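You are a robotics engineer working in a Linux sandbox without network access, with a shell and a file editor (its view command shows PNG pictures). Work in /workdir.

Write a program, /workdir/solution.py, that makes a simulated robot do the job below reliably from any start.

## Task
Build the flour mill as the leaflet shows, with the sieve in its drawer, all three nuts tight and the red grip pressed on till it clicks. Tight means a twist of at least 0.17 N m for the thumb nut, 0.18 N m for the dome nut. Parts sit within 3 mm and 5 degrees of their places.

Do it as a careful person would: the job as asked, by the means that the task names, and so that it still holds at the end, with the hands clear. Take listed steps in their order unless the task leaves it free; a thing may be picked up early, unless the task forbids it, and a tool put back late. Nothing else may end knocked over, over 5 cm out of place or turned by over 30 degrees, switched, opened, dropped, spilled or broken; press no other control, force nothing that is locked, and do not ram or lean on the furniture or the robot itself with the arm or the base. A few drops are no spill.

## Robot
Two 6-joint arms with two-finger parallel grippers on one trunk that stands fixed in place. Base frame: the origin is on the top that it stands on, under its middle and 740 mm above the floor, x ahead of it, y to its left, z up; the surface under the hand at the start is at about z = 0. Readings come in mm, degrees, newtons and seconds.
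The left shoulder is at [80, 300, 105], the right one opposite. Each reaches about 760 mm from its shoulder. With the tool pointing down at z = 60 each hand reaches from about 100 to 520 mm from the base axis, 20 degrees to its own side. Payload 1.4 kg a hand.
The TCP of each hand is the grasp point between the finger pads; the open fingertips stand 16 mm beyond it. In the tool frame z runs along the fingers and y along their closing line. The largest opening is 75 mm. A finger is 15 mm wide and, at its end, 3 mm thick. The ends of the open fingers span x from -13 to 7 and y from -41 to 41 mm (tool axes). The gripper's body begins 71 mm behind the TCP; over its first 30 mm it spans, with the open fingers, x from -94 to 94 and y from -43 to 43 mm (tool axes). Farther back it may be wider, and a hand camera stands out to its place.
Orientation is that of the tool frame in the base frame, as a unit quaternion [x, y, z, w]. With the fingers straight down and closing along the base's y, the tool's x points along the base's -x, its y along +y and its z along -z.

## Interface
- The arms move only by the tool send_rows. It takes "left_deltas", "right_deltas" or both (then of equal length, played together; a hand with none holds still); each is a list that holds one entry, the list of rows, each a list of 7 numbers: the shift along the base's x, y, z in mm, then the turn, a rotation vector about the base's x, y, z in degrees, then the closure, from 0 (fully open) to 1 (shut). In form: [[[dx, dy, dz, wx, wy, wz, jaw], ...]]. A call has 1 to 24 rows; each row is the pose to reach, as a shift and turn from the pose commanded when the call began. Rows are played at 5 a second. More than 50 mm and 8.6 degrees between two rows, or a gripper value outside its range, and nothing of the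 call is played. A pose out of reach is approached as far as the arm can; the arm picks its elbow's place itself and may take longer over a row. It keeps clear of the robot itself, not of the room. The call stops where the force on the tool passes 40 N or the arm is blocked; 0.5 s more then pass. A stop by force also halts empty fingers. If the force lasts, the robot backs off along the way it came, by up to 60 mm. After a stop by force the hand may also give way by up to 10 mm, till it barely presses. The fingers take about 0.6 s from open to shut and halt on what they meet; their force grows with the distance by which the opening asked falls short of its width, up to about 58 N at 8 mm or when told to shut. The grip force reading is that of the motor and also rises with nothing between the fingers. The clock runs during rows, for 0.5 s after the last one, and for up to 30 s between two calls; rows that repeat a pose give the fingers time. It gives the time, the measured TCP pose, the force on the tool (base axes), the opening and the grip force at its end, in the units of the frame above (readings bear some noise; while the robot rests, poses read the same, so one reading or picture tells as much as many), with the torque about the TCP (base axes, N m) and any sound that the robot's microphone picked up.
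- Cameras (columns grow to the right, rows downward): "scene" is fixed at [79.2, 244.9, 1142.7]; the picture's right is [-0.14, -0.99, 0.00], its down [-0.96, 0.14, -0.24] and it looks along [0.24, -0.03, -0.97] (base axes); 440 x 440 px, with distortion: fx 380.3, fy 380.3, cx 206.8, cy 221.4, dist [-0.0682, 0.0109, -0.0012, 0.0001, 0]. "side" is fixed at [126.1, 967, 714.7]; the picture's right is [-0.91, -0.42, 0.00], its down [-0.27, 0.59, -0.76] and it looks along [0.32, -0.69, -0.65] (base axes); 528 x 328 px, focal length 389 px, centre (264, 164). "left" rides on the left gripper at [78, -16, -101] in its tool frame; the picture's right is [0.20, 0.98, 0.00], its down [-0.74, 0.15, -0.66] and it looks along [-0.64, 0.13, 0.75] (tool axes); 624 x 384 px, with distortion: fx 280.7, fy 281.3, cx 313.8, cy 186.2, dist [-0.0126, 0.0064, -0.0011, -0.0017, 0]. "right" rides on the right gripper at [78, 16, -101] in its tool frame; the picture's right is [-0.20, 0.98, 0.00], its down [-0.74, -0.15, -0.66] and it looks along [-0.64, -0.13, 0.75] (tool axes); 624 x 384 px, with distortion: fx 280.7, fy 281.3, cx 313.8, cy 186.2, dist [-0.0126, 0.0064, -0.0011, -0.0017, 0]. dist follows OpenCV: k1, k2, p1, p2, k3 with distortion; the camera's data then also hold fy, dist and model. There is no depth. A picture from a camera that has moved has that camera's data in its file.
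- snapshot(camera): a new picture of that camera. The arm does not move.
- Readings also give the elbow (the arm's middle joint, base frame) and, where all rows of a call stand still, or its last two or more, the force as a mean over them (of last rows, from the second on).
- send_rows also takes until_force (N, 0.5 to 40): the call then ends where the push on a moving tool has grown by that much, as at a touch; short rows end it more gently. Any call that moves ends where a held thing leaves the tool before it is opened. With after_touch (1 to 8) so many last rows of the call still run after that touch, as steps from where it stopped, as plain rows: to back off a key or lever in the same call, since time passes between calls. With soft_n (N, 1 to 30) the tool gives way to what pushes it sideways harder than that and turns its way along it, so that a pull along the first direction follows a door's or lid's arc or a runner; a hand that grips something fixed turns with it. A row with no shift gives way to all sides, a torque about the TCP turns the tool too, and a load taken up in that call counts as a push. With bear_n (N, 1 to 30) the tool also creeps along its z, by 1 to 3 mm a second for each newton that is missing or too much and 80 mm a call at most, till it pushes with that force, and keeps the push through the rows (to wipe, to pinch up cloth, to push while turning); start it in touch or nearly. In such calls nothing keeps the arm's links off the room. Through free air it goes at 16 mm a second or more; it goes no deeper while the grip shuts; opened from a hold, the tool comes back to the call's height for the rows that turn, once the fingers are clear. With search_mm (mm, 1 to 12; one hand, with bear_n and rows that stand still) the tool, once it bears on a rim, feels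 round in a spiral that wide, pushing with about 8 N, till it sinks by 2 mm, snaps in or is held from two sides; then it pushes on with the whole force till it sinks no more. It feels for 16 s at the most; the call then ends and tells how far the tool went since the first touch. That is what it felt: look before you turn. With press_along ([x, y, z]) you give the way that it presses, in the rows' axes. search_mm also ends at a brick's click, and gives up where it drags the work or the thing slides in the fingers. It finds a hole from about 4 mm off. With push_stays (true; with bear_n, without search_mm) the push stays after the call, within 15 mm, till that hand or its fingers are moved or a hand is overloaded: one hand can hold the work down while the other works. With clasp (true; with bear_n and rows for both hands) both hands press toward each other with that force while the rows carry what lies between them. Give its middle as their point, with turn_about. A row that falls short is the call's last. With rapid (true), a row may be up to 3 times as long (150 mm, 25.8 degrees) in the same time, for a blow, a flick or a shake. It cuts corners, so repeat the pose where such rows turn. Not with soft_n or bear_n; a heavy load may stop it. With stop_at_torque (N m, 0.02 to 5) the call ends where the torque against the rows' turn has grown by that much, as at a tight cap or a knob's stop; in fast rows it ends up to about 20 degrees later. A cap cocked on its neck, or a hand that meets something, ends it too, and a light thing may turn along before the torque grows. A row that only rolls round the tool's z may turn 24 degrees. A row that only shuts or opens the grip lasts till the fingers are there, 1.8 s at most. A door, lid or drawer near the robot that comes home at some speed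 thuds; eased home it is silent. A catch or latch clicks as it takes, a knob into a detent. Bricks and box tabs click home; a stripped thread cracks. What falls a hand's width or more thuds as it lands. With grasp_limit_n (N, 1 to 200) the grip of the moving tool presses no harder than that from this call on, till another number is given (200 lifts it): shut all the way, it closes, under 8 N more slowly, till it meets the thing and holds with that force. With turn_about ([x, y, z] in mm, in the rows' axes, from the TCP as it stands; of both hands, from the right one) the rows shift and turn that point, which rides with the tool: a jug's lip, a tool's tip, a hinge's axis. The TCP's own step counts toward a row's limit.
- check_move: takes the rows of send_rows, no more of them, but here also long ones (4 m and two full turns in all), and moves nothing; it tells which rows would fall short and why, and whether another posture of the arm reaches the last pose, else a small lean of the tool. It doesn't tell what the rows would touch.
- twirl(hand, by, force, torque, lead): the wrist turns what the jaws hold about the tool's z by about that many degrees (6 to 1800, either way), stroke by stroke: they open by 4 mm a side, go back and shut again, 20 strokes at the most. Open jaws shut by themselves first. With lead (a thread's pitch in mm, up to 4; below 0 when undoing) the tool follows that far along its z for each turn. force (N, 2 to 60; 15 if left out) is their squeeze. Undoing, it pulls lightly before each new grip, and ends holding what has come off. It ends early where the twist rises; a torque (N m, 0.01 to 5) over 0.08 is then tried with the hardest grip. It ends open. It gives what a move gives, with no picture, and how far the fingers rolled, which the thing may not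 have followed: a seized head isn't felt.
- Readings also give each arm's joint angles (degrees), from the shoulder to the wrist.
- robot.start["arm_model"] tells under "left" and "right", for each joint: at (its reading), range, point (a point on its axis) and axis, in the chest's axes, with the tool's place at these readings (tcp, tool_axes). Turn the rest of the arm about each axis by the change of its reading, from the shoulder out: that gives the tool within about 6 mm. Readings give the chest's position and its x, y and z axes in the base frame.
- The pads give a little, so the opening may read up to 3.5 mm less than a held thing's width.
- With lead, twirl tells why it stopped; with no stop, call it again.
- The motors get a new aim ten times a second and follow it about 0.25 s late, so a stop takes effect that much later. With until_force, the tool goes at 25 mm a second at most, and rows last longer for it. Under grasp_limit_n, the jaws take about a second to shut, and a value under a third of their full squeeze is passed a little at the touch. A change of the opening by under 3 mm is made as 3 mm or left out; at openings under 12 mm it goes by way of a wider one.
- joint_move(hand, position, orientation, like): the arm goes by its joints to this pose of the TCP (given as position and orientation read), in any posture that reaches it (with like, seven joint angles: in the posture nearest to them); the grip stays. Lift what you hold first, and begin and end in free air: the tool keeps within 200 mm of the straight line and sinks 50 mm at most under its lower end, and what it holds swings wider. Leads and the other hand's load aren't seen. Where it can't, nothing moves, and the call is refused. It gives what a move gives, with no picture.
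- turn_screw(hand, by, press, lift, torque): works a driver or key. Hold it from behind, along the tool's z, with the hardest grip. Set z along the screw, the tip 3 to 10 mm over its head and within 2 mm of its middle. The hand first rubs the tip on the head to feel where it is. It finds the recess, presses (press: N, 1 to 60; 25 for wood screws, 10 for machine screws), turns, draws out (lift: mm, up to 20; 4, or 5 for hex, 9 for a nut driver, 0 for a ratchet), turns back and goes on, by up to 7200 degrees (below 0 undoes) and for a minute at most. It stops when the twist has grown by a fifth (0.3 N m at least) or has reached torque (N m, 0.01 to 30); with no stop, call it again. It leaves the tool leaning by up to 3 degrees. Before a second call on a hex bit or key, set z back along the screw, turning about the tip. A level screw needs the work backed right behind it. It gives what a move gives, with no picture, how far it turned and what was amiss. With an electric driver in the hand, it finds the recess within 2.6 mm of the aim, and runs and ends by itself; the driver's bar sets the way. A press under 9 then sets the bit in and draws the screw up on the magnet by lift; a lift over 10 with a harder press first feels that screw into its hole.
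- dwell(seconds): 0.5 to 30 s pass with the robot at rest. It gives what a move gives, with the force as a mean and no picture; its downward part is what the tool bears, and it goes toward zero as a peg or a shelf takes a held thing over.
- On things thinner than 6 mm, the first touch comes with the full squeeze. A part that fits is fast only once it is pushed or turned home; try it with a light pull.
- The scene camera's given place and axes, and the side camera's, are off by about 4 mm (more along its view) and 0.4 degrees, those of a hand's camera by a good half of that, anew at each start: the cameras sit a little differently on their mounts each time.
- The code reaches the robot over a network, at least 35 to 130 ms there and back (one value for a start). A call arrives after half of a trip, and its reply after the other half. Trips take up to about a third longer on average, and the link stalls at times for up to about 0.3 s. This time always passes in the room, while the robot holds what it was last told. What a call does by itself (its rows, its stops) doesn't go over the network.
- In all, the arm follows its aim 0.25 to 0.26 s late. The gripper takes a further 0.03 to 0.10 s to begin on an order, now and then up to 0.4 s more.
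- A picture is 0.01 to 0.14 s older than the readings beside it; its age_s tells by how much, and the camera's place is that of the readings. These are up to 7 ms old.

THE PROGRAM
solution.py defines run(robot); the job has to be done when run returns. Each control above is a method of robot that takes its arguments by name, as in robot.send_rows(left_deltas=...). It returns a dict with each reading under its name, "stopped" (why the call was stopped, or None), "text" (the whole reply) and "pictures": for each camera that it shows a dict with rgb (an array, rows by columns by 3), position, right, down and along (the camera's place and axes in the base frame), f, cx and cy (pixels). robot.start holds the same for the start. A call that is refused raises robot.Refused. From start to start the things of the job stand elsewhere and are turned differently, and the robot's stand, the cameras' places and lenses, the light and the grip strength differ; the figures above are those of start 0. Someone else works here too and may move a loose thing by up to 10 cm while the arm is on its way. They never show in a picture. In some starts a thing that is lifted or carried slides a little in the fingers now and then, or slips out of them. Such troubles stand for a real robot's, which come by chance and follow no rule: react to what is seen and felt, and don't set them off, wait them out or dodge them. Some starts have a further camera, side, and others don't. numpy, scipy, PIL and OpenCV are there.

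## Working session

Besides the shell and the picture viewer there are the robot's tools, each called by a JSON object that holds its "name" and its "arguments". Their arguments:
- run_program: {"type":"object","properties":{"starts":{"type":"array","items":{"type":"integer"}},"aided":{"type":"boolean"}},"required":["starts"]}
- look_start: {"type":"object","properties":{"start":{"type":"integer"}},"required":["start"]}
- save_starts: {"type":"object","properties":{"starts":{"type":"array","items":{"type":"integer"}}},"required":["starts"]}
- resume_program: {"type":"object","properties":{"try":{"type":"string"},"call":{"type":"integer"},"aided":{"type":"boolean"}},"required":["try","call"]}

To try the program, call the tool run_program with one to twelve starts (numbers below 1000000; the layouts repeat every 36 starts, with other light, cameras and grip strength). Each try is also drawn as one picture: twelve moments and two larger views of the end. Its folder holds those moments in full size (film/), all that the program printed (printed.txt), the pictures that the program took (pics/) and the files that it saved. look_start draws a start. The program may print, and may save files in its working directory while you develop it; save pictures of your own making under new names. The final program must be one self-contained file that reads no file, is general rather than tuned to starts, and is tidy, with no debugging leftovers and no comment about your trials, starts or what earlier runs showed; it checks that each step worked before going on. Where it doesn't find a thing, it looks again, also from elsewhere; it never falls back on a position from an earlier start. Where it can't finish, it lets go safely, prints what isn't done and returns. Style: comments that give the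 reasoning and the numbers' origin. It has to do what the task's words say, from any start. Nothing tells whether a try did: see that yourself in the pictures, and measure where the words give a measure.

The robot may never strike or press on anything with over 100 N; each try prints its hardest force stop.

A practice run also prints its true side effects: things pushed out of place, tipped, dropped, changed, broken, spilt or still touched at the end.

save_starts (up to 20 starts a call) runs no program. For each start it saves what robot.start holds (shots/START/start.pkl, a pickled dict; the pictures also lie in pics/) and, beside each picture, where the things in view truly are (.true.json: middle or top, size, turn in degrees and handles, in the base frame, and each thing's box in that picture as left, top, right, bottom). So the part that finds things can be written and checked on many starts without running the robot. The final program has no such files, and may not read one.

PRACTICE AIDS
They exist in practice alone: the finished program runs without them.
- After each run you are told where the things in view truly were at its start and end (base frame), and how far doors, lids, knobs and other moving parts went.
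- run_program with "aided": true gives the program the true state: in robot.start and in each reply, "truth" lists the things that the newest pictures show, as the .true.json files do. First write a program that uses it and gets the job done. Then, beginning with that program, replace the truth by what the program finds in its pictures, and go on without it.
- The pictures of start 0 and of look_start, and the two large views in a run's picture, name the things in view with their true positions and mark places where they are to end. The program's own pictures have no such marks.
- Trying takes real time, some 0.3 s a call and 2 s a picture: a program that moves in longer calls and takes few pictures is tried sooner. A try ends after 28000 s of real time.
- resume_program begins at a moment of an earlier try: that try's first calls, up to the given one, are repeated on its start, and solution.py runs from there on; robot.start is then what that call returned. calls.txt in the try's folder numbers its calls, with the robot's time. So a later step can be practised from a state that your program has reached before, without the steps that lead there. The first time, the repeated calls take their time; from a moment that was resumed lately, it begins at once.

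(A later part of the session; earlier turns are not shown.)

```bash
cd /workdir; cat src/p00_head.py src/p10_geom.py src/p20_models.py
```

```text
"""Builds the flour mill of the leaflet."""

import collections
import contextlib
import functools
import itertools
import math

import cv2
import numpy as np
from scipy.linalg import block_diag
from scipy.ndimage import binary_fill_holes
from scipy.spatial import ConvexHull
from scipy.spatial.distance import cdist
from scipy.spatial.transform import Rotation
# ----------------------------------------------------------------------------
# Frames. A pose is a 4 x 4 matrix; lengths are in mm, angles in degrees.
# ----------------------------------------------------------------------------

UP = np.array([0.0, 0.0, 1.0])
norm = np.linalg.norm


def unit(v):
    return v / np.maximum(norm(v, axis=-1, keepdims=True), 1e-12)


def wrap(angle, period=360.0):
    return (angle + period / 2) % period - period / 2


def bearing(v):
    return math.degrees(math.atan2(v[1], v[0]))


def heading(angle):
    return np.array([math.cos(math.radians(angle)), math.sin(math.radians(angle)), 0.0])


def rx(angle):
    c, s = math.cos(math.radians(angle)), math.sin(math.radians(angle))
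    return np.array([[1, 0, 0], [0, c, -s], [0, s, c]])


def ry(angle):
    c, s = math.cos(math.radians(angle)), math.sin(math.radians(angle))
    return np.array([[c, 0, s], [0, 1, 0], [-s, 0, c]])


def rz(angle):
    c, s = math.cos(math.radians(angle)), math.sin(math.radians(angle))
    return np.array([[c, -s, 0], [s, c, 0], [0, 0, 1]])


def turn_matrix(vector):
    return cv2.Rodrigues(np.radians(np.asarray(vector, float)))[0]


def turn_vector(matrix):
    return Rotation.from_matrix(matrix).as_rotvec(degrees=True)


def pose(place=(0, 0, 0), axes=None):
    T = np.eye(4)
    T[:3, 3] = place
    if axes is not None:
        T[:3, :3] = axes
    return T


def upright(x, y, z=0.0, yaw=0.0):
    return pose((x, y, z), rz(yaw))


def inverse(T):
    return pose(-T[:3, :3].T @ T[:3, 3], T[:3, :3].T)


def carry(T, points):
    return np.asarray(points, float) @ T[:3, :3].T + T[:3, 3]


def shifted(T, shift):
    return pose(T[:3, 3] + shift, T[:3, :3])


def turned(T, vector, about):
    """The pose turned about a point, both given in the outer frame."""
    Q = turn_matrix(vector)
    return pose(about + Q @ (T[:3, 3] - about), Q @ T[:3, :3])


def nudged(T, six):
    """The pose shifted and turned along its own axes."""
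    return T @ pose(six[:3], turn_matrix(six[3:6]))


def difference(T, T0):
    """The inverse of nudged: the six numbers that take T0 to T."""
    D = inverse(T0) @ T
    return np.r_[D[:3, 3], turn_vector(D[:3, :3])]


def adjoint(T):
    """Takes a small nudge of the pose T to the same motion as seen at the outer frame's origin."""
    A = np.kron(np.eye(2), T[:3, :3])
    A[:3, 3:] = np.cross(T[:3, 3], T[:3, :3].T).T * math.radians(1)
    return A


def yaw_of(T):
    return bearing(T[:3, 0])


def lean_of(T):
    return math.degrees(math.acos(min(1.0, T[2, 2])))


# ----------------------------------------------------------------------------
# Solids. Each can list points on its edges and say where rays meet it.
# ----------------------------------------------------------------------------


class Hull:
    """A convex solid round the given corners."""

    def __init__(self, corners, colour, drawn=True):
        self.corners = np.array(corners, float)
        self.colour, self.drawn = colour, drawn
        planes = ConvexHull(self.corners).equations
        self.planes = planes[np.unique(planes.round(4), axis=0, return_index=True)[1]]
        on = np.abs(self.corners @ self.planes[:, :3].T + self.planes[:, 3]) < 0.01
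        pairs = itertools.combinations(range(len(self.corners)), 2)
        self.lines = [(i, j) for i, j in pairs if (on[i] & on[j]).sum() > 1]
        self.middle = (self.corners.min(0) + self.corners.max(0)) / 2
        self.reach = norm(self.corners - self.middle, axis=1).max()

    def edges(self, eye, gap):
        points, tangents = [], []
        for i, j in self.lines:
            line = self.corners[j] - self.corners[i]
            n = max(1, round(norm(line) / gap))
            points.append(self.corners[i] + np.outer((np.arange(n) + 0.5) / n, line))
            tangents.append(np.tile(unit(line), (n, 1)))
        return np.vstack(points), np.vstack(tangents)

    def hit(self, eye, rays):
        slope = rays @ self.planes[:, :3].T
        slope[np.abs(slope) < 1e-9] = 1e-9
        t = -(self.planes[:, :3] @ eye + self.planes[:, 3]) / slope
        enter = np.where(slope < 0, t, -np.inf).max(1)
        leave = np.where(slope > 0, t, np.inf).min(1)
        return np.where((enter < leave) & (enter > 0), enter, np.inf)

    def distance(self, points):
        """Signed distance; beyond a corner it errs to the safe side."""
        return (points @ self.planes[:, :3].T + self.planes[:, 3]).max(1)


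def box(x0, x1, y0, y1, z0, z1, colour, drawn=True):
    return Hull(list(itertools.product((x0, x1), (y0, y1), (z0, z1))), colour, drawn)


class Round:
    """A turned solid: a line of (radius, height) points spun about an upright axis."""

    def __init__(self, profile, colour, at=(0, 0), rims=None, drawn=True):
        self.profile = np.array(profile, float)
        self.colour, self.drawn = colour, drawn
        self.at = np.array([*at, 0.0])
        self.rims = [i for i, (r, _) in enumerate(profile) if r > 0] if rims is None else rims
        r, z = self.profile.T
        self.middle = self.at + UP * (z.min() + z.max()) / 2
        self.reach = math.hypot(r.max(), np.ptp(z) / 2)

    def edges(self, eye, gap):
        eye = eye - self.at
        points, tangents = [], []
        for r, z in self.profile[self.rims]:
            n = max(12, round(2 * math.pi * r / gap))
            a = np.arange(n) * 2 * math.pi / n
            points.append(np.c_[r * np.cos(a), r * np.sin(a), np.full(n, z)])
            tangents.append(np.c_[-np.sin(a), np.cos(a), np.zeros(n)])
        before = None
        for i, ((r0, z0), (r1, z1)) in enumerate(zip(self.profile, self.profile[1:])):
            if z1 <= z0:  # only rising pieces are outer walls with an outline
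                before = None
                continue
            cosine = (r0 + (r1 - r0) * (eye[2] - z0) / (z1 - z0)) / max(math.hypot(*eye[:2]), 1e-6)
            angle = math.degrees(math.acos(min(1.0, max(-1.0, cosine))))
            for side in (-1, 1):
                if abs(cosine) < 1 and z1 - z0 >= 1:
                    n = max(2 if r0 == r1 else 1, round((z1 - z0) / gap))
                    out = heading(bearing(eye) + side * angle)
                    line = out * (r1 - r0) + UP * (z1 - z0)
                    points.append(out * r0 + UP * z0 + np.outer((np.arange(n) + 0.5) / n, line))
                    tangents.append(np.tile(unit(line), (n, 1)))
                # Where the wall bends inward, the outline runs on along the bend.
                n = 0 if before is None or i in self.rims else round(math.radians(angle - before) * r0 / gap)
                for k in range(n):
                    out = heading(bearing(eye) + side * (before + (angle - before) * (k + 0.5) / n))
                    points.append([out * r0 + UP * z0])
                    tangents.append([(-out[1], out[0], 0)])
            before = angle
        if not points:
            return np.zeros((0, 3)), np.zeros((0, 3))
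        return np.vstack(points) + self.at, np.vstack(tangents)

    def hit(self, eye, rays):
        e = eye - self.at
        first = np.full(len(rays), np.inf)
        dx, dy, dz = rays.T
        with np.errstate(all="ignore"):
            for (r0, z0), (r1, z1) in zip(self.profile, self.profile[1:]):
                if z0 == z1:
                    t = (z0 - e[2]) / dz
                    r = np.hypot(e[0] + t * dx, e[1] + t * dy)
                    first = np.where((t > 0) & (t < first) & ((r - r0) * (r - r1) <= 0), t, first)
                    continue
                k = (r1 - r0) / (z1 - z0)
                r = r0 + k * (e[2] - z0)
                a = dx * dx + dy * dy - (k * dz) ** 2
                b = e[0] * dx + e[1] * dy - r * k * dz
                root = np.sqrt(b * b - a * (e[0] ** 2 + e[1] ** 2 - r * r))
                for t in ((-b - root) / a, (-b + root) / a):
                    z = e[2] + t * dz
                    first = np.where((t > 0) & (t < first) & ((z - z0) * (z - z1) <= 0), t, first)
        return first

    def distance(self, points):
        r, z = np.hypot(*(points - self.at)[:, :2].T), points[:, 2]
        a, b = self.profile, np.roll(self.profile, -1, axis=0)
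        p = np.c_[r, z][:, None]
        t = np.clip(((p - a) * (b - a)).sum(2) / np.maximum(((b - a) ** 2).sum(1), 1e-9), 0, 1)
        gap = norm(p - a - t[..., None] * (b - a), axis=2).min(1)
        with np.errstate(all="ignore"):
            cross = a[:, 0] + (z[:, None] - a[:, 1]) * (b[:, 0] - a[:, 0]) / (b[:, 1] - a[:, 1])
        spans = (a[:, 1] > z[:, None]) != (b[:, 1] > z[:, None])
        return np.where((spans & (cross > r[:, None])).sum(1) % 2, -gap, gap)


class Wire:
    """Edges to look for that belong to no solid of their own."""

    drawn, reach, middle = True, 0.0, np.zeros(3)

    def __init__(self, corners, lines):
        self.corners, self.lines = np.array(corners, float), lines

    edges = Hull.edges


def tube(outer, inner, z0, z1, colour, at=(0, 0), drawn=True):
    profile = [(inner, z0), (outer, z0), (outer, z1), (inner, z1), (inner, z0)]
    return Round(profile, colour, at, [1, 2, 3, 4] if inner else [1, 2], drawn)


def cast(bodies, eye, rays):
    """For rays from the eye: how far the first solid is, its body's number and its colour."""
    depth = np.full(len(rays), np.inf)
    owner = np.full(len(rays), -1)
    colour = np.full(len(rays), "", object)
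    listed = [(number, solid, T) for number, (solids, T) in enumerate(bodies) for solid in solids if solid.reach]
    to = np.array([T[:3, :3] @ solid.middle + T[:3, 3] for _, solid, T in listed]).reshape(-1, 3) - eye
    passes = np.square(to @ rays.T) > (np.square(to).sum(1) - [solid.reach ** 2 for _, solid, _ in listed])[:, None]
    for k in np.flatnonzero(passes.any(1)):
        (number, solid, T), near = listed[k], np.flatnonzero(passes[k])
        t = solid.hit((eye - T[:3, 3]) @ T[:3, :3], rays[near] @ T[:3, :3])
        near, t = near[t < depth[near]], t[t < depth[near]]
        depth[near], owner[near], colour[near] = t, number, solid.colour
    return depth, owner, colour
# ----------------------------------------------------------------------------
# The kit and the hand. All sizes were measured by fitting these solids to
# close pictures of the parts. A part's origin is the middle of its foot.
# ----------------------------------------------------------------------------

ROD_X, ROD_TOP = 56.0, 170.0  # the case's two rods stand on its x axis; the drawer opens to -y
FLOOR, DECK, BEARING_TOP = 10.5, 74.0, 81.8  # heights of the case's floor, top plate and bearing
SHAFT_LENGTH, COLLAR = 135.0, 18.0  # the shaft's collar begins this far above its foot
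CRANK_PIN_X, CRANK_PIN_TOP = 85.0, 24.0  # from the crank's hub
RACK_FLOOR, RACKED = 5.0, (("shaft", 56.0), ("pillar", -56.0), ("pillar", 0.0))  # along the rack's y
LEAFLET = [(x, y, z) for x, z in ((0, 0), (148.5, 257)) for y in (-210, 210)]  # A3, leaning back by 30 degrees


def pin(radius, z0, z1, x=0.0):
    return Round([(0, z0), (radius, z0), (radius, z1 - 1), (radius - 1, z1), (0, z1)], "steel", (x, 0), [3])


def circle(radius, z, x=0.0):
    return Round([(radius, z), (radius + 0.01, z)], "", (x, 0), [0])


def tray(x, y, wall, z0, z1, colour):
    return [box(-x, wall - x, -y, y, z0, z1, colour, False), box(x - wall, x, -y, y, z0, z1, colour, False),
            box(-x, x, -y, wall - y, z0, z1, colour, False), box(-x, x, y - wall, y, z0, z1, colour, False)]


def rectangle(x0, x1, y0, y1, z, trim=0.0):
    """The four sides of a level rectangle, each shortened at both ends."""
    corners = [(x0 + trim, y0, z), (x1 - trim, y0, z), (x0 + trim, y1, z), (x1 - trim, y1, z),
               (x0, y0 + trim, z), (x0, y1 - trim, z), (x1, y0 + trim, z), (x1, y1 - trim, z)]
    return Wire(corners, [(0, 1), (2, 3), (4, 5), (6, 7)])


SHAPES = {
    "leaflet": [Hull(LEAFLET + [(150, -210, 0), (150, 210, 0)], "paper", False),
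                Wire(LEAFLET, [(0, 1), (2, 3), (0, 2), (1, 3)])],
    "case": [
        box(-75, 75, -75, 75, 0, FLOOR, "black"), box(-68, 68, -68, 68, 62, DECK, "brown"),
        box(-62, -51.5, -62, 62, FLOOR, 62, "brown"), box(51.5, 62, -62, 62, FLOOR, 62, "brown"),
        box(-52, 52, 52, 62, FLOOR, 62, "brown", False), tube(34.7, 30.2, DECK, 81.3, "green"),
        Round([(10, DECK), (10, BEARING_TOP), (5.2, BEARING_TOP), (5.2, DECK)], "brass", rims=[1, 2]),
        pin(3, DECK, ROD_TOP, ROD_X), pin(3, DECK, ROD_TOP, -ROD_X)],
    # The drawer's origin is the point that ends over the middle of the case.
    "drawer": [
        box(-60, 60, -72, -62, 0, 47.7, "brown"), box(-50, -44.7, -62, 50, 0, 46, "wood", False),
        box(44.7, 50, -62, 50, 0, 46, "wood", False), box(-50, 50, 45, 50, 0, 46, "wood", False),
        box(-50, 50, -62, 50, 0, 4, "wood", False), box(-8, 8, -90, -83, 16, 32, "brass", False),
        Wire([(-50, -62, 46), (-50, 50, 46), (50, 50, 46), (50, -62, 46), (-50, -62, 0), (-50, 50, 0),
              (50, 50, 0), (50, -62, 0), (-44.7, -62, 46), (-44.7, 45, 46), (44.7, 45, 46), (44.7, -62, 46)],
             [(0, 1), (1, 2), (2, 3), (4, 5), (5, 6), (6, 7), (1, 5), (2, 6), (8, 9), (9, 10), (10, 11)])],
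    "sieve": [
        *tray(43.5, 52.5, 2, 0, 18.5, "steel"), box(-42, 42, -51, 51, 0, 2, "mesh", False),
        rectangle(-42.6, 42.6, -51.8, 51.8, 18.7, 4), rectangle(-43.5, 43.5, -52.5, 52.5, 0, 4),
        rectangle(-41.3, 41.3, -50.3, 50.3, 2.2, 4)],
    "rack": [box(-26, 26, -82, 82, 0, 21, "wood")],
    "shaft": [Round([(0, 0), (5, 0), (5, COLLAR), (9, COLLAR), (9, 22), (5.9, 22), (5.9, 103), (4, 103),
                     (4, 134), (3, SHAFT_LENGTH), (0, SHAFT_LENGTH)], "steel", rims=[4, 6, 9])],
    "cone": [Round([(6, 0), (17.9, 0), (17.9, 10.5), (10.9, 26), (6, 26), (6, 0)], "cream", rims=[1, 3, 4])],
    "ring": [Round([(20.3, 0), (29.8, 0), (29.8, 28), (23.9, 28), (20.3, 0)], "grey", rims=[0, 1, 2, 3])],
    "hopper": [Round([(30.3, 0), (33, 0), (33, 11.5), (43.8, 34), (43.8, 46), (40.5, 46), (40.5, 35), (23, 9),
                      (23, 6), (30.3, 6), (30.3, 0)], "green", rims=[1, 4, 5])],
    "pillar": [tube(8.7, 3.2, 0, 72, "black")],
    "bridge": [box(-68, 68, -15, 15, 0, 10, "green"), circle(8.5, 10.01), circle(3.4, 10.01, ROD_X),
               circle(3.4, 10.01, -ROD_X)],
    "thumb nut": [tube(12.1, 3.2, 0, 12, "brass")],
    "bush": [Round([(5.9, 0), (8.3, 0), (8.3, 9), (14, 9), (14, 18), (5.9, 18), (5.9, 0)], "white",
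                   rims=[1, 3, 4, 5])],
    "spacer": [tube(12.9, 4.1, 0, 9, "copper")],
    "crank": [tube(12, 4.0, 0, 10, "black"), box(10, 96, -7.2, 7.2, 0, 10, "black"),
              pin(4, 10, CRANK_PIN_TOP, CRANK_PIN_X)],
    "dome nut": [Round([(0, 0), (12.8, 0), (12.8, 14.5), (11.6, 15), (9, 19.3), (5, 22), (0, 23)], "mirror",
                       rims=[1, 2])],
    "grip": [Round([(0, 0), (11.3, 0), (10.6, 9), (15.8, 24.5), (15.8, 30), (10, 37), (0, 37)], "red",
                   rims=[1, 5])],
}
SHAPES["full rack"] = SHAPES["rack"] + [Round(s.profile + (0, RACK_FLOOR), s.colour, (0, y), s.rims)
                                        for kind, y in RACKED for s in SHAPES[kind]]
ROUND = {kind for kind, solids in SHAPES.items() if len(solids) == 1 and isinstance(solids[0], Round)}

FINGER_TIP, FINGER_FRONT = 15.0, 6.3  # z of the tip and x of the edge that faces the camera (tool frame)
FULL_OPENING = 75.0


def finger_corners(side, opening):
    """A finger is a thin blade near its tip and a wedge from there up to its rail."""
    blade = [(6.3, 0, 15), (-7, 0, 14), (6.3, 2.8, 15), (-7, 2.8, 14), (6.3, 0, -12), (-28, 0, -12),
             (6.3, 7.5, -12), (-28, 7.5, -12)]
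    wedge = blade[4:] + [(6.3, 0, -62), (6.3, 25, -52), (6.3, 25, -62), (-60, 0, -50), (-94, 0, -62),
                         (-94, 14, -62)]
    return [(np.array(c) + (0, opening / 2, 0)) * (1, side, 1) for c in (blade, wedge)]


@functools.lru_cache(maxsize=None)
def hand_solids(opening):
    """The hand as its own camera sees it. The fingers' sharp edges tell how that camera is mounted."""
    outline = np.array([(6.2, -0.3, 14.7), (6.3, 1.9, -30), (-6.8, -0.15, 13.2), (-43.5, 1.3, -30),
                        (6.2, 2.75, 14.7), (6.3, 7.45, -11.9), (6.3, 20.85, -44)]) + (0, opening / 2, 0)
    solids = [box(-94, 10, -45, 45, -100, -62, "hand", False)]
    for side in (-1, 1):
        solids += [Hull(c, "hand", False) for c in finger_corners(side, opening)]
        solids.append(Wire(outline * (1, side, 1), [(0, 1), (2, 3), (0, 2), (0, 4), (4, 5), (5, 6)]))
    return solids


def skin(solids, gap):
    """Points on the solids' edges and rims, about `gap` apart, for clearance checks."""
    points = []
    for solid in solids:
        if isinstance(solid, Hull):
            points += [solid.corners, solid.edges(None, gap)[0]]
        elif isinstance(solid, Round):
            for (r0, z0), (r1, z1) in zip(solid.profile, solid.profile[1:]):
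                for t in np.arange(0, 1, gap / max(gap, abs(z1 - z0))):
                    r = r0 + t * (r1 - r0)
                    a = np.linspace(0, 2 * math.pi, int(2 * math.pi * r / gap) + 4, endpoint=False)
                    points.append(solid.at + np.c_[r * np.cos(a), r * np.sin(a), 0 * a + z0 + t * (z1 - z0)])
    return np.vstack(points)
```

```bash
cd /workdir; cat src/p30_frames.py src/p40_vision.py
```

```text
# ----------------------------------------------------------------------------
# What is where. The arms' readings are off by degrees, so the arms' errors,
# the cameras' mounts and the things' poses are all estimated together, as a
# tree of frames with one covariance (an extended Kalman filter).
# ----------------------------------------------------------------------------


class Belief:
    def __init__(self):
        self.cov = np.zeros((0, 0))
        self.frames = []

    def add(self, frame, spread):
        n = len(self.cov)
        self.cov = block_diag(self.cov, np.diag(np.square(spread, dtype=float)))
        self.frames.append(frame)
        return slice(n, len(self.cov))

    def link(self, frame, other):
        """How all the errors move `frame` against `other`, in the frame's own axes."""
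        return adjoint(inverse(frame.pose)) @ (frame.motion() - other.motion())

    def learn(self, link, weight, pull):
        """Take in a measurement of link @ errors, given as its information matrix and vector."""
        shared = self.cov @ link.T
        gain = shared @ np.linalg.inv(np.eye(len(link)) + weight @ link @ shared)
        self.cov -= gain @ weight @ shared.T
        self.cov = (self.cov + self.cov.T) / 2
        step = gain @ pull
        for frame in self.frames:
            frame.correct(step[frame.rows])


class Frame:
    """A pose that is fixed to its parent frame (None: the table) and known only roughly."""

    def __init__(self, belief, parent, local, spread):
        self.belief, self.parent, self.local = belief, parent, local
        self.rows = belief.add(self, spread)

    @property
    def pose(self):
        return self.parent.pose @ self.local if self.parent else self.local

    @property
    def place(self):
        return self.pose[:3, 3]

    def rides_on(self, frame):
        return self.parent is not None and (self.parent is frame or self.parent.rides_on(frame))

    def motion(self):
        """How all the errors move this frame (6 rows, as from `adjoint`)."""
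        motion = self.parent.motion() if self.parent else np.zeros((6, len(self.belief.cov)))
        motion[:, self.rows] = self.own_motion()
        return motion

    def own_motion(self):
        return adjoint(self.pose)

    def correct(self, step):
        if step.any():
            self.local = nudged(self.local, step)

    def loosen(self, spread):
        self.belief.cov[self.rows, self.rows] += np.diag(np.square(spread, dtype=float))

    def put(self, parent, local, spread):
        """Forget what was known and start again from this pose."""
        self.parent, self.local = parent, local
        self.belief.cov[self.rows, :] = self.belief.cov[:, self.rows] = 0
        self.loosen(spread)

    def hand_to(self, parent):
        """From now on ride with another frame; what is known about the pose is kept."""
        T, cov = self.pose, self.belief.cov
        link = adjoint(inverse(T)) @ (self.motion() - (parent.motion() if parent else 0))
        shared = link @ cov
        cov[self.rows, :], cov[:, self.rows] = shared, shared.T
        cov[self.rows, self.rows] = shared @ link.T
        self.parent, self.local = parent, inverse(parent.pose) @ T if parent else T


class Thing(Frame):
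    def __init__(self, belief, kind):
        super().__init__(belief, None, np.eye(4), np.zeros(6))
        self.kind, self.solids = kind, SHAPES.get(kind, [])
        self.known, self.missed = False, []  # the places where it was looked for in vain

    def misses(self, place):
        return sum(norm(place - missed) < 12 for missed in self.missed)


# The arm's geometry, reduced from robot.start["arm_model"]: a yaw joint, three pitch joints, a wrist
# yaw and a roll. Joint angles here are zero with the upper arm upright.
ARM_BASE = {"left": np.array([60.0, 300.0, 105.0]), "right": np.array([60.0, -300.0, 105.0])}
SHOULDER, UPPER_ARM = np.array([20.0, 0.0, 0.0]), 264.0
FOREARM, WRIST, TCP = np.array([245.0, 0.0, 60.0]), 74.0, np.array([44.0, 0.0, 166.3])
JOINT_LOW = np.array([-148.0, -88, 2, -88, -88, -118])
JOINT_HIGH = np.array([148.0, 118, 175, 88, 88, 118])
FINGERS_DOWN = np.diag([-1.0, 1.0, -1.0])


def linkage(q):
    """The tool's pose, a point on each joint's axis and those axes, all from the arm's base."""
    turret = rz(q[0])
    shoulder = turret @ SHOULDER
    elbow = shoulder + turret @ ry(q[1])[:, 2] * UPPER_ARM
    pitch = elbow + turret @ ry(q[1] + q[2] - 90) @ FOREARM
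    link = turret @ ry(q[1] + q[2] + q[3] - 180)
    wrist = pitch - link[:, 2] * WRIST
    rolled = link @ rx(q[4])
    axes = rolled @ rz(q[5]) @ FINGERS_DOWN
    points = np.array([np.zeros(3), shoulder, elbow, pitch, wrist, wrist])
    across = turret[:, 1]
    return pose(wrist + axes @ TCP, axes), points, np.array([UP, across, across, across, link[:, 0], rolled[:, 2]])


def solve_joints(T):
    """The joint angles for a tool pose given from the arm's base, or None if it is too far."""
    wrist = T[:3, 3] - T[:3, :3] @ TCP
    turret = rz(bearing(wrist))
    M = turret.T @ T[:3, :3] @ FINGERS_DOWN
    slope = math.degrees(math.atan2(M[0, 2], M[2, 2]))
    x, _, z = turret.T @ wrist + ry(slope)[:, 2] * WRIST - SHOULDER
    fore = math.hypot(FOREARM[0], FOREARM[2])
    cosine = (x * x + z * z - UPPER_ARM ** 2 - fore ** 2) / (2 * UPPER_ARM * fore)
    if abs(cosine) > 1:
        return None
    bend = math.acos(cosine)
    q1 = math.degrees(math.atan2(x, z) - math.atan2(fore * math.sin(bend), UPPER_ARM + fore * cosine))
    q2 = math.degrees(bend + math.atan2(FOREARM[2], FOREARM[0]))
    return np.array([bearing(wrist), q1, q2, wrap(slope + 180 - q1 - q2),
                     -math.degrees(math.asin(min(1.0, max(-1.0, M[1, 2])))), bearing(M[1, 1::-1])])


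def joint_room(q):
    return -99.0 if q is None else min((q - JOINT_LOW).min(), (JOINT_HIGH - q).min())


def gravity_torques(q):
    """N m on each joint from rough link masses; the joints sag in proportion."""
    T, points, axes = linkage(q)
    middles = np.vstack([(points[1:4] + points[2:5]) / 2, points[4], carry(T, (-39, 0, -96))])
    weights = np.array([1.47, 0.98, 0.47, 0.4, 0.75]) * 9.81e-3
    levers = middles[None] - points[:, None]
    beyond = np.arange(5)[None] + 1 >= np.arange(6)[:, None]
    moments = ((levers[..., 0] * axes[:, None, 1] - levers[..., 1] * axes[:, None, 0]) * weights * beyond)
    return moments.sum(1)


class Joints(Frame):
    """The tool as the joints carry it: each joint truly stands off its reading by an offset and a sag."""

    def __init__(self, belief, base):
        # Offsets of some 1.5 degrees, and sags in degrees per N m, as pictures of the kit from many
        # postures give them.
        self.errors = np.r_[np.zeros(6), 0, 0.05, 0.05, 0.4, 0.7, 0]
        self.read, self.torques = np.zeros(6), np.zeros(6)
        super().__init__(belief, base, np.eye(4), [1.8] * 6 + [0, 0.04, 0.05, 0.3, 0.4, 0])

    def truly(self, read):
        return read + self.errors[:6] + self.errors[6:] * gravity_torques(read)

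    def set(self, read):
        self.read, self.torques = read, gravity_torques(read)
        self.local, self.points, self.axes = linkage(self.truly(read))

    def own_motion(self):
        turns = adjoint(self.parent.pose) @ np.c_[np.cross(self.points, self.axes) * math.radians(1), self.axes].T
        return np.c_[turns, turns * self.torques]

    def correct(self, step):
        if step.any():
            self.errors = self.errors + step
            self.set(self.read)
# ----------------------------------------------------------------------------
# Seeing. A thing is measured by fitting the edges of its model to a picture.
# ----------------------------------------------------------------------------

# Each material's tone (see Picture) less that of the table, and its spread, from pictures of the kit.
TONES = {
    "black": ((-1.05, -0.18, -0.33), (0.35, 0.11, 0.12)),
    "brass": ((-0.25, 0.28, 0.72), (0.42, 0.15, 0.24)),
    "brown": ((-0.48, 0.38, 0.12), (0.35, 0.07, 0.10)),
    "copper": ((-0.50, 0.86, 0.39), (0.30, 0.11, 0.14)),
    "cream": ((0.18, -0.17, -0.24), (0.26, 0.055, 0.07)),
    "glint": ((0.20, -0.12, -0.20), (0.60, 0.10, 0.14)),
    "green": ((-0.68, -0.70, -0.07), (0.33, 0.18, 0.12)),
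    "grey": ((-0.60, -0.13, -0.23), (0.28, 0.10, 0.12)),
    "mesh": ((0.04, -0.26, -0.37), (0.22, 0.06, 0.07)),
    "paper": ((0.25, -0.20, -0.22), (0.25, 0.06, 0.08)),
    "red": ((-0.62, 1.15, -0.17), (0.33, 0.24, 0.15)),
    "white": ((0.25, -0.24, -0.32), (0.40, 0.07, 0.07)),
    "wood": ((-0.17, 0.16, 0.11), (0.25, 0.05, 0.07)),
}
TONE_MIX = np.array([(0.25, 0.5, 0.25), (2.0, -2.0, 0), (0, 1.5, -1.5)], np.float32).T


def sample(image, pixels):
    """The image's values at a two-dimensional array of pixels."""
    return cv2.remap(image, pixels.astype(np.float32), None, cv2.INTER_LINEAR, borderMode=cv2.BORDER_REPLICATE)


def edge_grain(tone, faint):
    """At each pixel the edge direction's double angle, as a vector of length 0 (flat) to 1 (sharp)."""
    gx, gy = cv2.Sobel(tone, -1, 1, 0) / 8, cv2.Sobel(tone, -1, 0, 1) / 8
    xx, yy, xy = (np.einsum("ijk,ijk->ij", a, b) for a, b in ((gx, gx), (gy, gy), (gx, gy)))
    return np.dstack([xx - yy, 2 * xy]) / (xx + yy + faint ** 2)[..., None]


class Picture:
    """One picture with its lens; `reported` is the camera's pose as the robot gives it."""

    def __init__(self, data):
        self.rgb = np.ascontiguousarray(data["rgb"], np.uint8)
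        axes = np.c_[data["right"], data["down"], data["along"]]
        self.reported = pose(data["position"], Rotation.from_matrix(axes).as_matrix())
        self.focal = np.array([data["f"], data.get("fy", data["f"])], float)
        self.centre = np.array([data["cx"], data["cy"]], float)
        self.dist = np.array(data.get("dist", np.zeros(5)), float)
        self.size = np.array(self.rgb.shape[1::-1])
        # Log colour turns shading into an offset. Brightness comes first; the two colour
        # differences are stretched because they mark a part's outline better than shadows do.
        self.light = cv2.GaussianBlur(self.rgb.astype(np.float32), (0, 0), 0.6) + 20
        self.tone = np.log(self.light) @ TONE_MIX
        self.table = np.zeros(3, np.float32)
        self.maps = {}

    def project(self, points):
        """Pixels of points given in the camera's frame."""
        depth = np.maximum(points[..., 2], 1e-3)
        x, y = np.clip(points[..., 0] / depth, -2, 2), np.clip(points[..., 1] / depth, -2, 2)
        k1, k2, p1, p2, k3 = self.dist.tolist()
        r2 = x * x + y * y
        g = 1 + r2 * (k1 + r2 * (k2 + r2 * k3))
        u = x * g + 2 * p1 * x * y + p2 * (r2 + 2 * x * x)
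        v = y * g + p1 * (r2 + 2 * y * y) + 2 * p2 * x * y
        return np.stack([u, v], -1) * self.focal + self.centre

    def rays(self, pixels):
        """Directions, in the camera's frame, in which these pixels look."""
        K = np.array([[self.focal[0], 0, self.centre[0]], [0, self.focal[1], self.centre[1]], [0, 0, 1]])
        flat = cv2.undistortPoints(np.asarray(pixels, float).reshape(-1, 1, 2), K, self.dist)[:, 0]
        return unit(np.c_[flat, np.ones(len(flat))])

    def inside(self, pixels, margin=1):
        return ((pixels >= margin) & (pixels <= self.size - 1 - margin)).all(-1)

    def grain(self, blur):
        if ("grain", blur) not in self.maps:
            if "tensor" not in self.maps:
                self.maps["tensor"] = edge_grain(self.tone, 0.04)  # the table's wood has slopes up to 0.03
            # Blurring spreads a thin edge out; the factor restores its height.
            self.maps["grain", blur] = cv2.GaussianBlur(self.maps["tensor"], (0, 0), blur) * math.hypot(1, blur / 1.3)
        return self.maps["grain", blur]

    def sharpness(self):
        self.grain(1.0)
        return norm(self.maps["tensor"], axis=2)

    def likeness(self, colour, blur):
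        """At each pixel, from 0 to 1, how much it looks like this material."""
        if (colour, blur) not in self.maps:
            if blur:
                self.maps[colour, blur] = cv2.GaussianBlur(self.likeness(colour, 0), (0, 0), blur)
            elif colour == "mirror":  # it has no colour of its own, but it glitters
                self.maps[colour, 0] = self.sharpness() * self.likeness("glint", 0)
            else:
                mean, spread = np.array(TONES[colour], np.float32)
                far = np.square((self.tone - self.table - mean) / spread).sum(2)
                self.maps[colour, 0] = 1 / (1 + np.square(far / 6))
        return self.maps[colour, blur]

    def nearest_edges(self, pixels, normals, reach):
        """How far along each normal the best edge lies, and how clear it is (0 to 1)."""
        steps = np.arange(-reach - 1, reach + 1.01, 0.5)
        line = pixels[:, None] + normals[:, None] * steps[:, None]
        along = (normals @ [[0, 1], [-1, 0]])[:, None]
        # The logarithm would shift a blurred edge toward its dark side, so here it is made linear.
        light = sum(sample(self.light, line + along * k) for k in (-1, 0, 1))
        tone = light / light.mean(1, keepdims=True) @ TONE_MIX
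        slope, steps = norm(tone[:, 4:] - tone[:, :-4], axis=2) / 2, steps[2:-2]
        peak = np.zeros(slope.shape, bool)
        peak[:, 1:-1] = (slope[:, 1:-1] >= slope[:, 2:]) & (slope[:, 1:-1] > slope[:, :-2])
        liking = np.minimum(slope, 0.25) * np.exp(-0.5 * (steps / (0.6 * reach)) ** 2)
        i, j = np.arange(len(pixels)), (peak * liking).argmax(1).clip(1, len(steps) - 2)
        a, b, c = slope[i, j - 1], slope[i, j], slope[i, j + 1]
        offset = steps[j] + 0.25 * (a - c) / np.minimum(a - 2 * b + c, -1e-6)
        return offset * peak[i, j], peak[i, j] * b * b / (b * b + 0.06 ** 2)


class Sight:
    """How solids at a pose should show in a picture: points on their edges, on their faces and
    just outside them, all in the solids' own frame. `others` are (solids, pose) that may hide them."""

    def __init__(self, picture, eye, solids, T, others):
        self.picture, self.view = picture, inverse(eye) @ T
        self.eye = inverse(self.view)[:3, 3]
        self.bodies = [(solids, np.eye(4))] + [(s, inverse(T) @ other) for s, other in others]
        drawn = [s for s in solids if s.drawn]
        self.pixel = norm(self.eye - drawn[0].middle) / picture.focal[0]  # mm a pixel
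        edges = [s.edges(self.eye, min(6.0, 2.5 * self.pixel)) for s in drawn]
        points, tangents = (np.vstack(e) for e in zip(*edges))
        keep = (carry(self.view, points)[:, 2] > 20) & picture.inside(self.pixels(points), 3)
        if keep.any():
            keep[keep] = self.unhidden(points[keep])
        self.points, pixels = points[keep], self.pixels(points[keep])
        self.normals = unit(self.pixels(self.points + 0.1 * tangents[keep]) - pixels) @ [[0, 1], [-1, 0]]
        self.faces = None

    def unhidden(self, points):
        """Points that are in the open, and not so near a hiding thing's rim as to be mixed up with it."""
        rays = points - self.eye
        far = norm(rays, axis=1)
        free = cast(self.bodies, self.eye, unit(rays))[0] > far - 1.0
        for aside in np.vstack([self.view[:2, :3], -self.view[:2, :3]]) * 2.0 * self.pixel:
            free[free] = cast(self.bodies[1:], self.eye, unit(rays[free] + aside))[0] > far[free] - 6.0
        return free

    def contrasts(self):
        """1 for edge points with different materials on their two sides, less for creases in one."""
        pixels = self.pixels(self.points)
        sides = [cast(self.bodies, self.eye, self.picture.rays(pixels + k * self.normals) @ self.view[:3, :3])[2]
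                 for k in (-1.5, 1.5)]
        return np.where((sides[0] == sides[1]) & (sides[0] != ""), 0.3, 1.0)

    def pixels(self, points, nudge=None):
        return self.picture.project(carry(self.view if nudge is None else nudged(self.view, nudge), points))

    def slopes(self, points):
        """How the points' pixels move as the solids are nudged: points by 2 by 6."""
        moves = np.zeros((7, len(points), 3))
        moves[1:4], moves[4:] = np.eye(3)[:, None], np.cross(np.radians(np.eye(3))[:, None], points)
        pixels = self.pixels(points + moves / 100)
        return np.moveaxis(pixels[1:] - pixels[0], 0, 2) * 100

    def paint(self):
        """For each material, points that should show it and points close by that should not."""
        if self.faces is None:
            pixels = self.pixels(self.points)
            step = max(1.0, math.sqrt(np.prod(np.ptp(pixels, axis=0) + 1)) / 18)
            u, v = (np.arange(a - 3 * step, b + 3 * step, step) for a, b in zip(pixels.min(0), pixels.max(0)))
            grid = np.stack(np.meshgrid(u, v), -1).reshape(-1, 2)
            rays = self.picture.rays(grid) @ self.view[:3, :3]
            depth, owner, colour = cast(self.bodies, self.eye, rays)
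            own, seen = owner == 0, self.picture.inside(grid)
            self.faces = []
            for name in sorted(set(colour[own & seen]) & set(TONES)):
                on = own & seen & (colour == name)
                near = cv2.dilate(on.reshape(len(v), -1).astype(np.uint8), np.ones((5, 5))).ravel() > 0
                off = near & seen & (colour != name) & (depth > np.median(depth[on]) - 40)
                points = self.eye + rays * np.where(on, depth, np.median(depth[on]))[:, None]
                self.faces.append((name, points[on], points[off], on.sum() / (own & seen).sum()))
        return self.faces

    def scores(self, place, blur):
        """Edge and colour agreement of many trial poses; place(points) gives their pixels in each."""
        some = slice(None, None, len(self.points) // 120 + 1)
        nx, ny = self.normals[some].T
        grain = sample(self.picture.grain(blur), place(self.points[some]))
        edge = (grain * np.c_[nx * nx - ny * ny, 2 * nx * ny]).sum(2).mean(1)
        fill = np.zeros(len(edge))
        for name, on, off, share in self.paint():
            likeness = self.picture.likeness(name, blur)
            fill += share * sample(likeness, place(on[::len(on) // 50 + 1])).mean(1)
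            if len(off) > 5:
                fill -= share * sample(likeness, place(off[::len(off) // 40 + 1])).mean(1)
        return edge, fill

    def modes(self, cov):
        """The covariance as nudges of one sigma each, sorted by how many pixels they move the outline."""
        values, vectors = np.linalg.eigh(cov)
        root = vectors * np.sqrt(np.maximum(values, 1e-12))
        moves = self.slopes(self.points[::len(self.points) // 30 + 1]).reshape(-1, 6) @ root
        _, sizes, mix = np.linalg.svd(moves / math.sqrt(len(moves) / 2), full_matrices=False)
        return root @ mix.T, sizes

    def search(self, cov, random):
        """The nudge, within some three sigma, that agrees best with the picture: trials are strewn
        widely on a blurred picture, then ever closer round the best ones on sharper ones."""
        modes, sizes = self.modes(cov)
        if sizes[0] < 0.8:
            return np.zeros(6)
        blur = 4.0 if sizes[0] > 16 else 2.0 if sizes[0] > 4 else 1.0
        count = int(np.clip(12 * np.prod(np.maximum(1, sizes / blur)), 200, 4000))
        trials = random.normal(size=(count, 6)) * 1.4 * (sizes > 0.3)
        trials[0] = 0
        for spread in (2.0 * blur, 1.2 * blur, 0.6 * blur, 0.6, None):
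            edge, fill = self.scores(lambda p: self.pixels(p) + np.moveaxis(self.slopes(p) @ modes @ trials.T, 2, 0),
                                     blur)
            best = trials[np.argsort(0.006 * np.square(trials).sum(1) - edge - fill)[:12]]
            if spread is None:
                return modes @ best[0]
            blur = max(1.0, blur / 2)
            width = np.minimum(0.7, spread / np.maximum(sizes, 1e-6)) * (sizes > 0.3)
            trials = np.vstack([best, np.repeat(best, 20, axis=0) + random.normal(size=(240, 6)) * width])


Fit = collections.namedtuple("Fit", "nudge weight pull edge fill count surprise score good")


def fit(picture, eye, solids, T, others, cov, random):
    """Measure solids that should be at pose T, give or take a nudge of covariance cov.
    Returns None if they can't be in view."""
    sight = Sight(picture, eye, solids, T, others)
    if len(sight.points) < 12:
        return None
    nudge = sight.search(cov, random)
    if nudge.any():
        sight = Sight(picture, eye, solids, nudged(T, nudge), others)
        if len(sight.points) < 12:
            return None
    first = nudge
    slopes = (sight.slopes(sight.points) * sight.normals[..., None]).sum(1)
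    for reach in (3.0, 2.5, 2.0, 2.0):
        offset, clear = picture.nearest_edges(sight.pixels(sight.points, nudge - first), sight.normals, reach)
        # Edges are found to 0.4 pixels, but neighbours err together, so each counts as for 0.7.
        weights = clear / (1 + np.square(offset / (0.3 * reach))) / 0.7 ** 2
        weight = slopes.T @ (slopes * weights[:, None])
        pull = slopes.T @ (weights * offset) + weight @ nudge
        nudge = cov @ np.linalg.solve(np.eye(6) + weight @ cov, pull)
    fill = sight.scores(lambda p: sight.pixels(p, nudge - first)[None], 1.0)[1][0]
    share = sum(face[3] for face in sight.paint())
    edge = np.average(clear * np.exp(-0.5 * np.square(offset / 0.8)), weights=sight.contrasts())
    # However many edge points there are, the model's own errors leave a quarter of a pixel. And as its
    # size may be 0.3 mm off, the size of its image tells the distance only roughly.
    middle = sight.points.mean(0)
    centre, far = adjoint(pose(middle)), np.r_[middle - sight.eye, 0, 0, 0]
    far *= 0.3 / norm(sight.points - middle, axis=1).mean()
    floor = centre @ (np.diag(np.square([0.25 * sight.pixel] * 3 + [0.1] * 3)) + np.outer(far, far)) @ centre.T
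    if solids[0].colour == "paper":  # a folded card has no exact shape
        floor *= 25
    damping = np.linalg.inv(np.eye(6) + weight @ floor)
    fill = fill / share if share > 0.3 else None
    surprise = nudge @ np.linalg.solve(cov + floor, nudge)
    # In the hand's shadow a pale part takes on the table's colour, so many clear edges count alone.
    sure = edge > 0.57 and len(sight.points) > 70
    least = 0.32 if solids[0].colour == "mirror" else 0.42  # a mirror's outline is faint in places
    good = bool(surprise < 36 and (sure or edge > least and (fill is None or fill > 0.12)))
    return Fit(nudge, damping @ weight, damping @ pull, edge, fill, len(sight.points), surprise,
               edge + 0.3 * (fill or 0), good)
```

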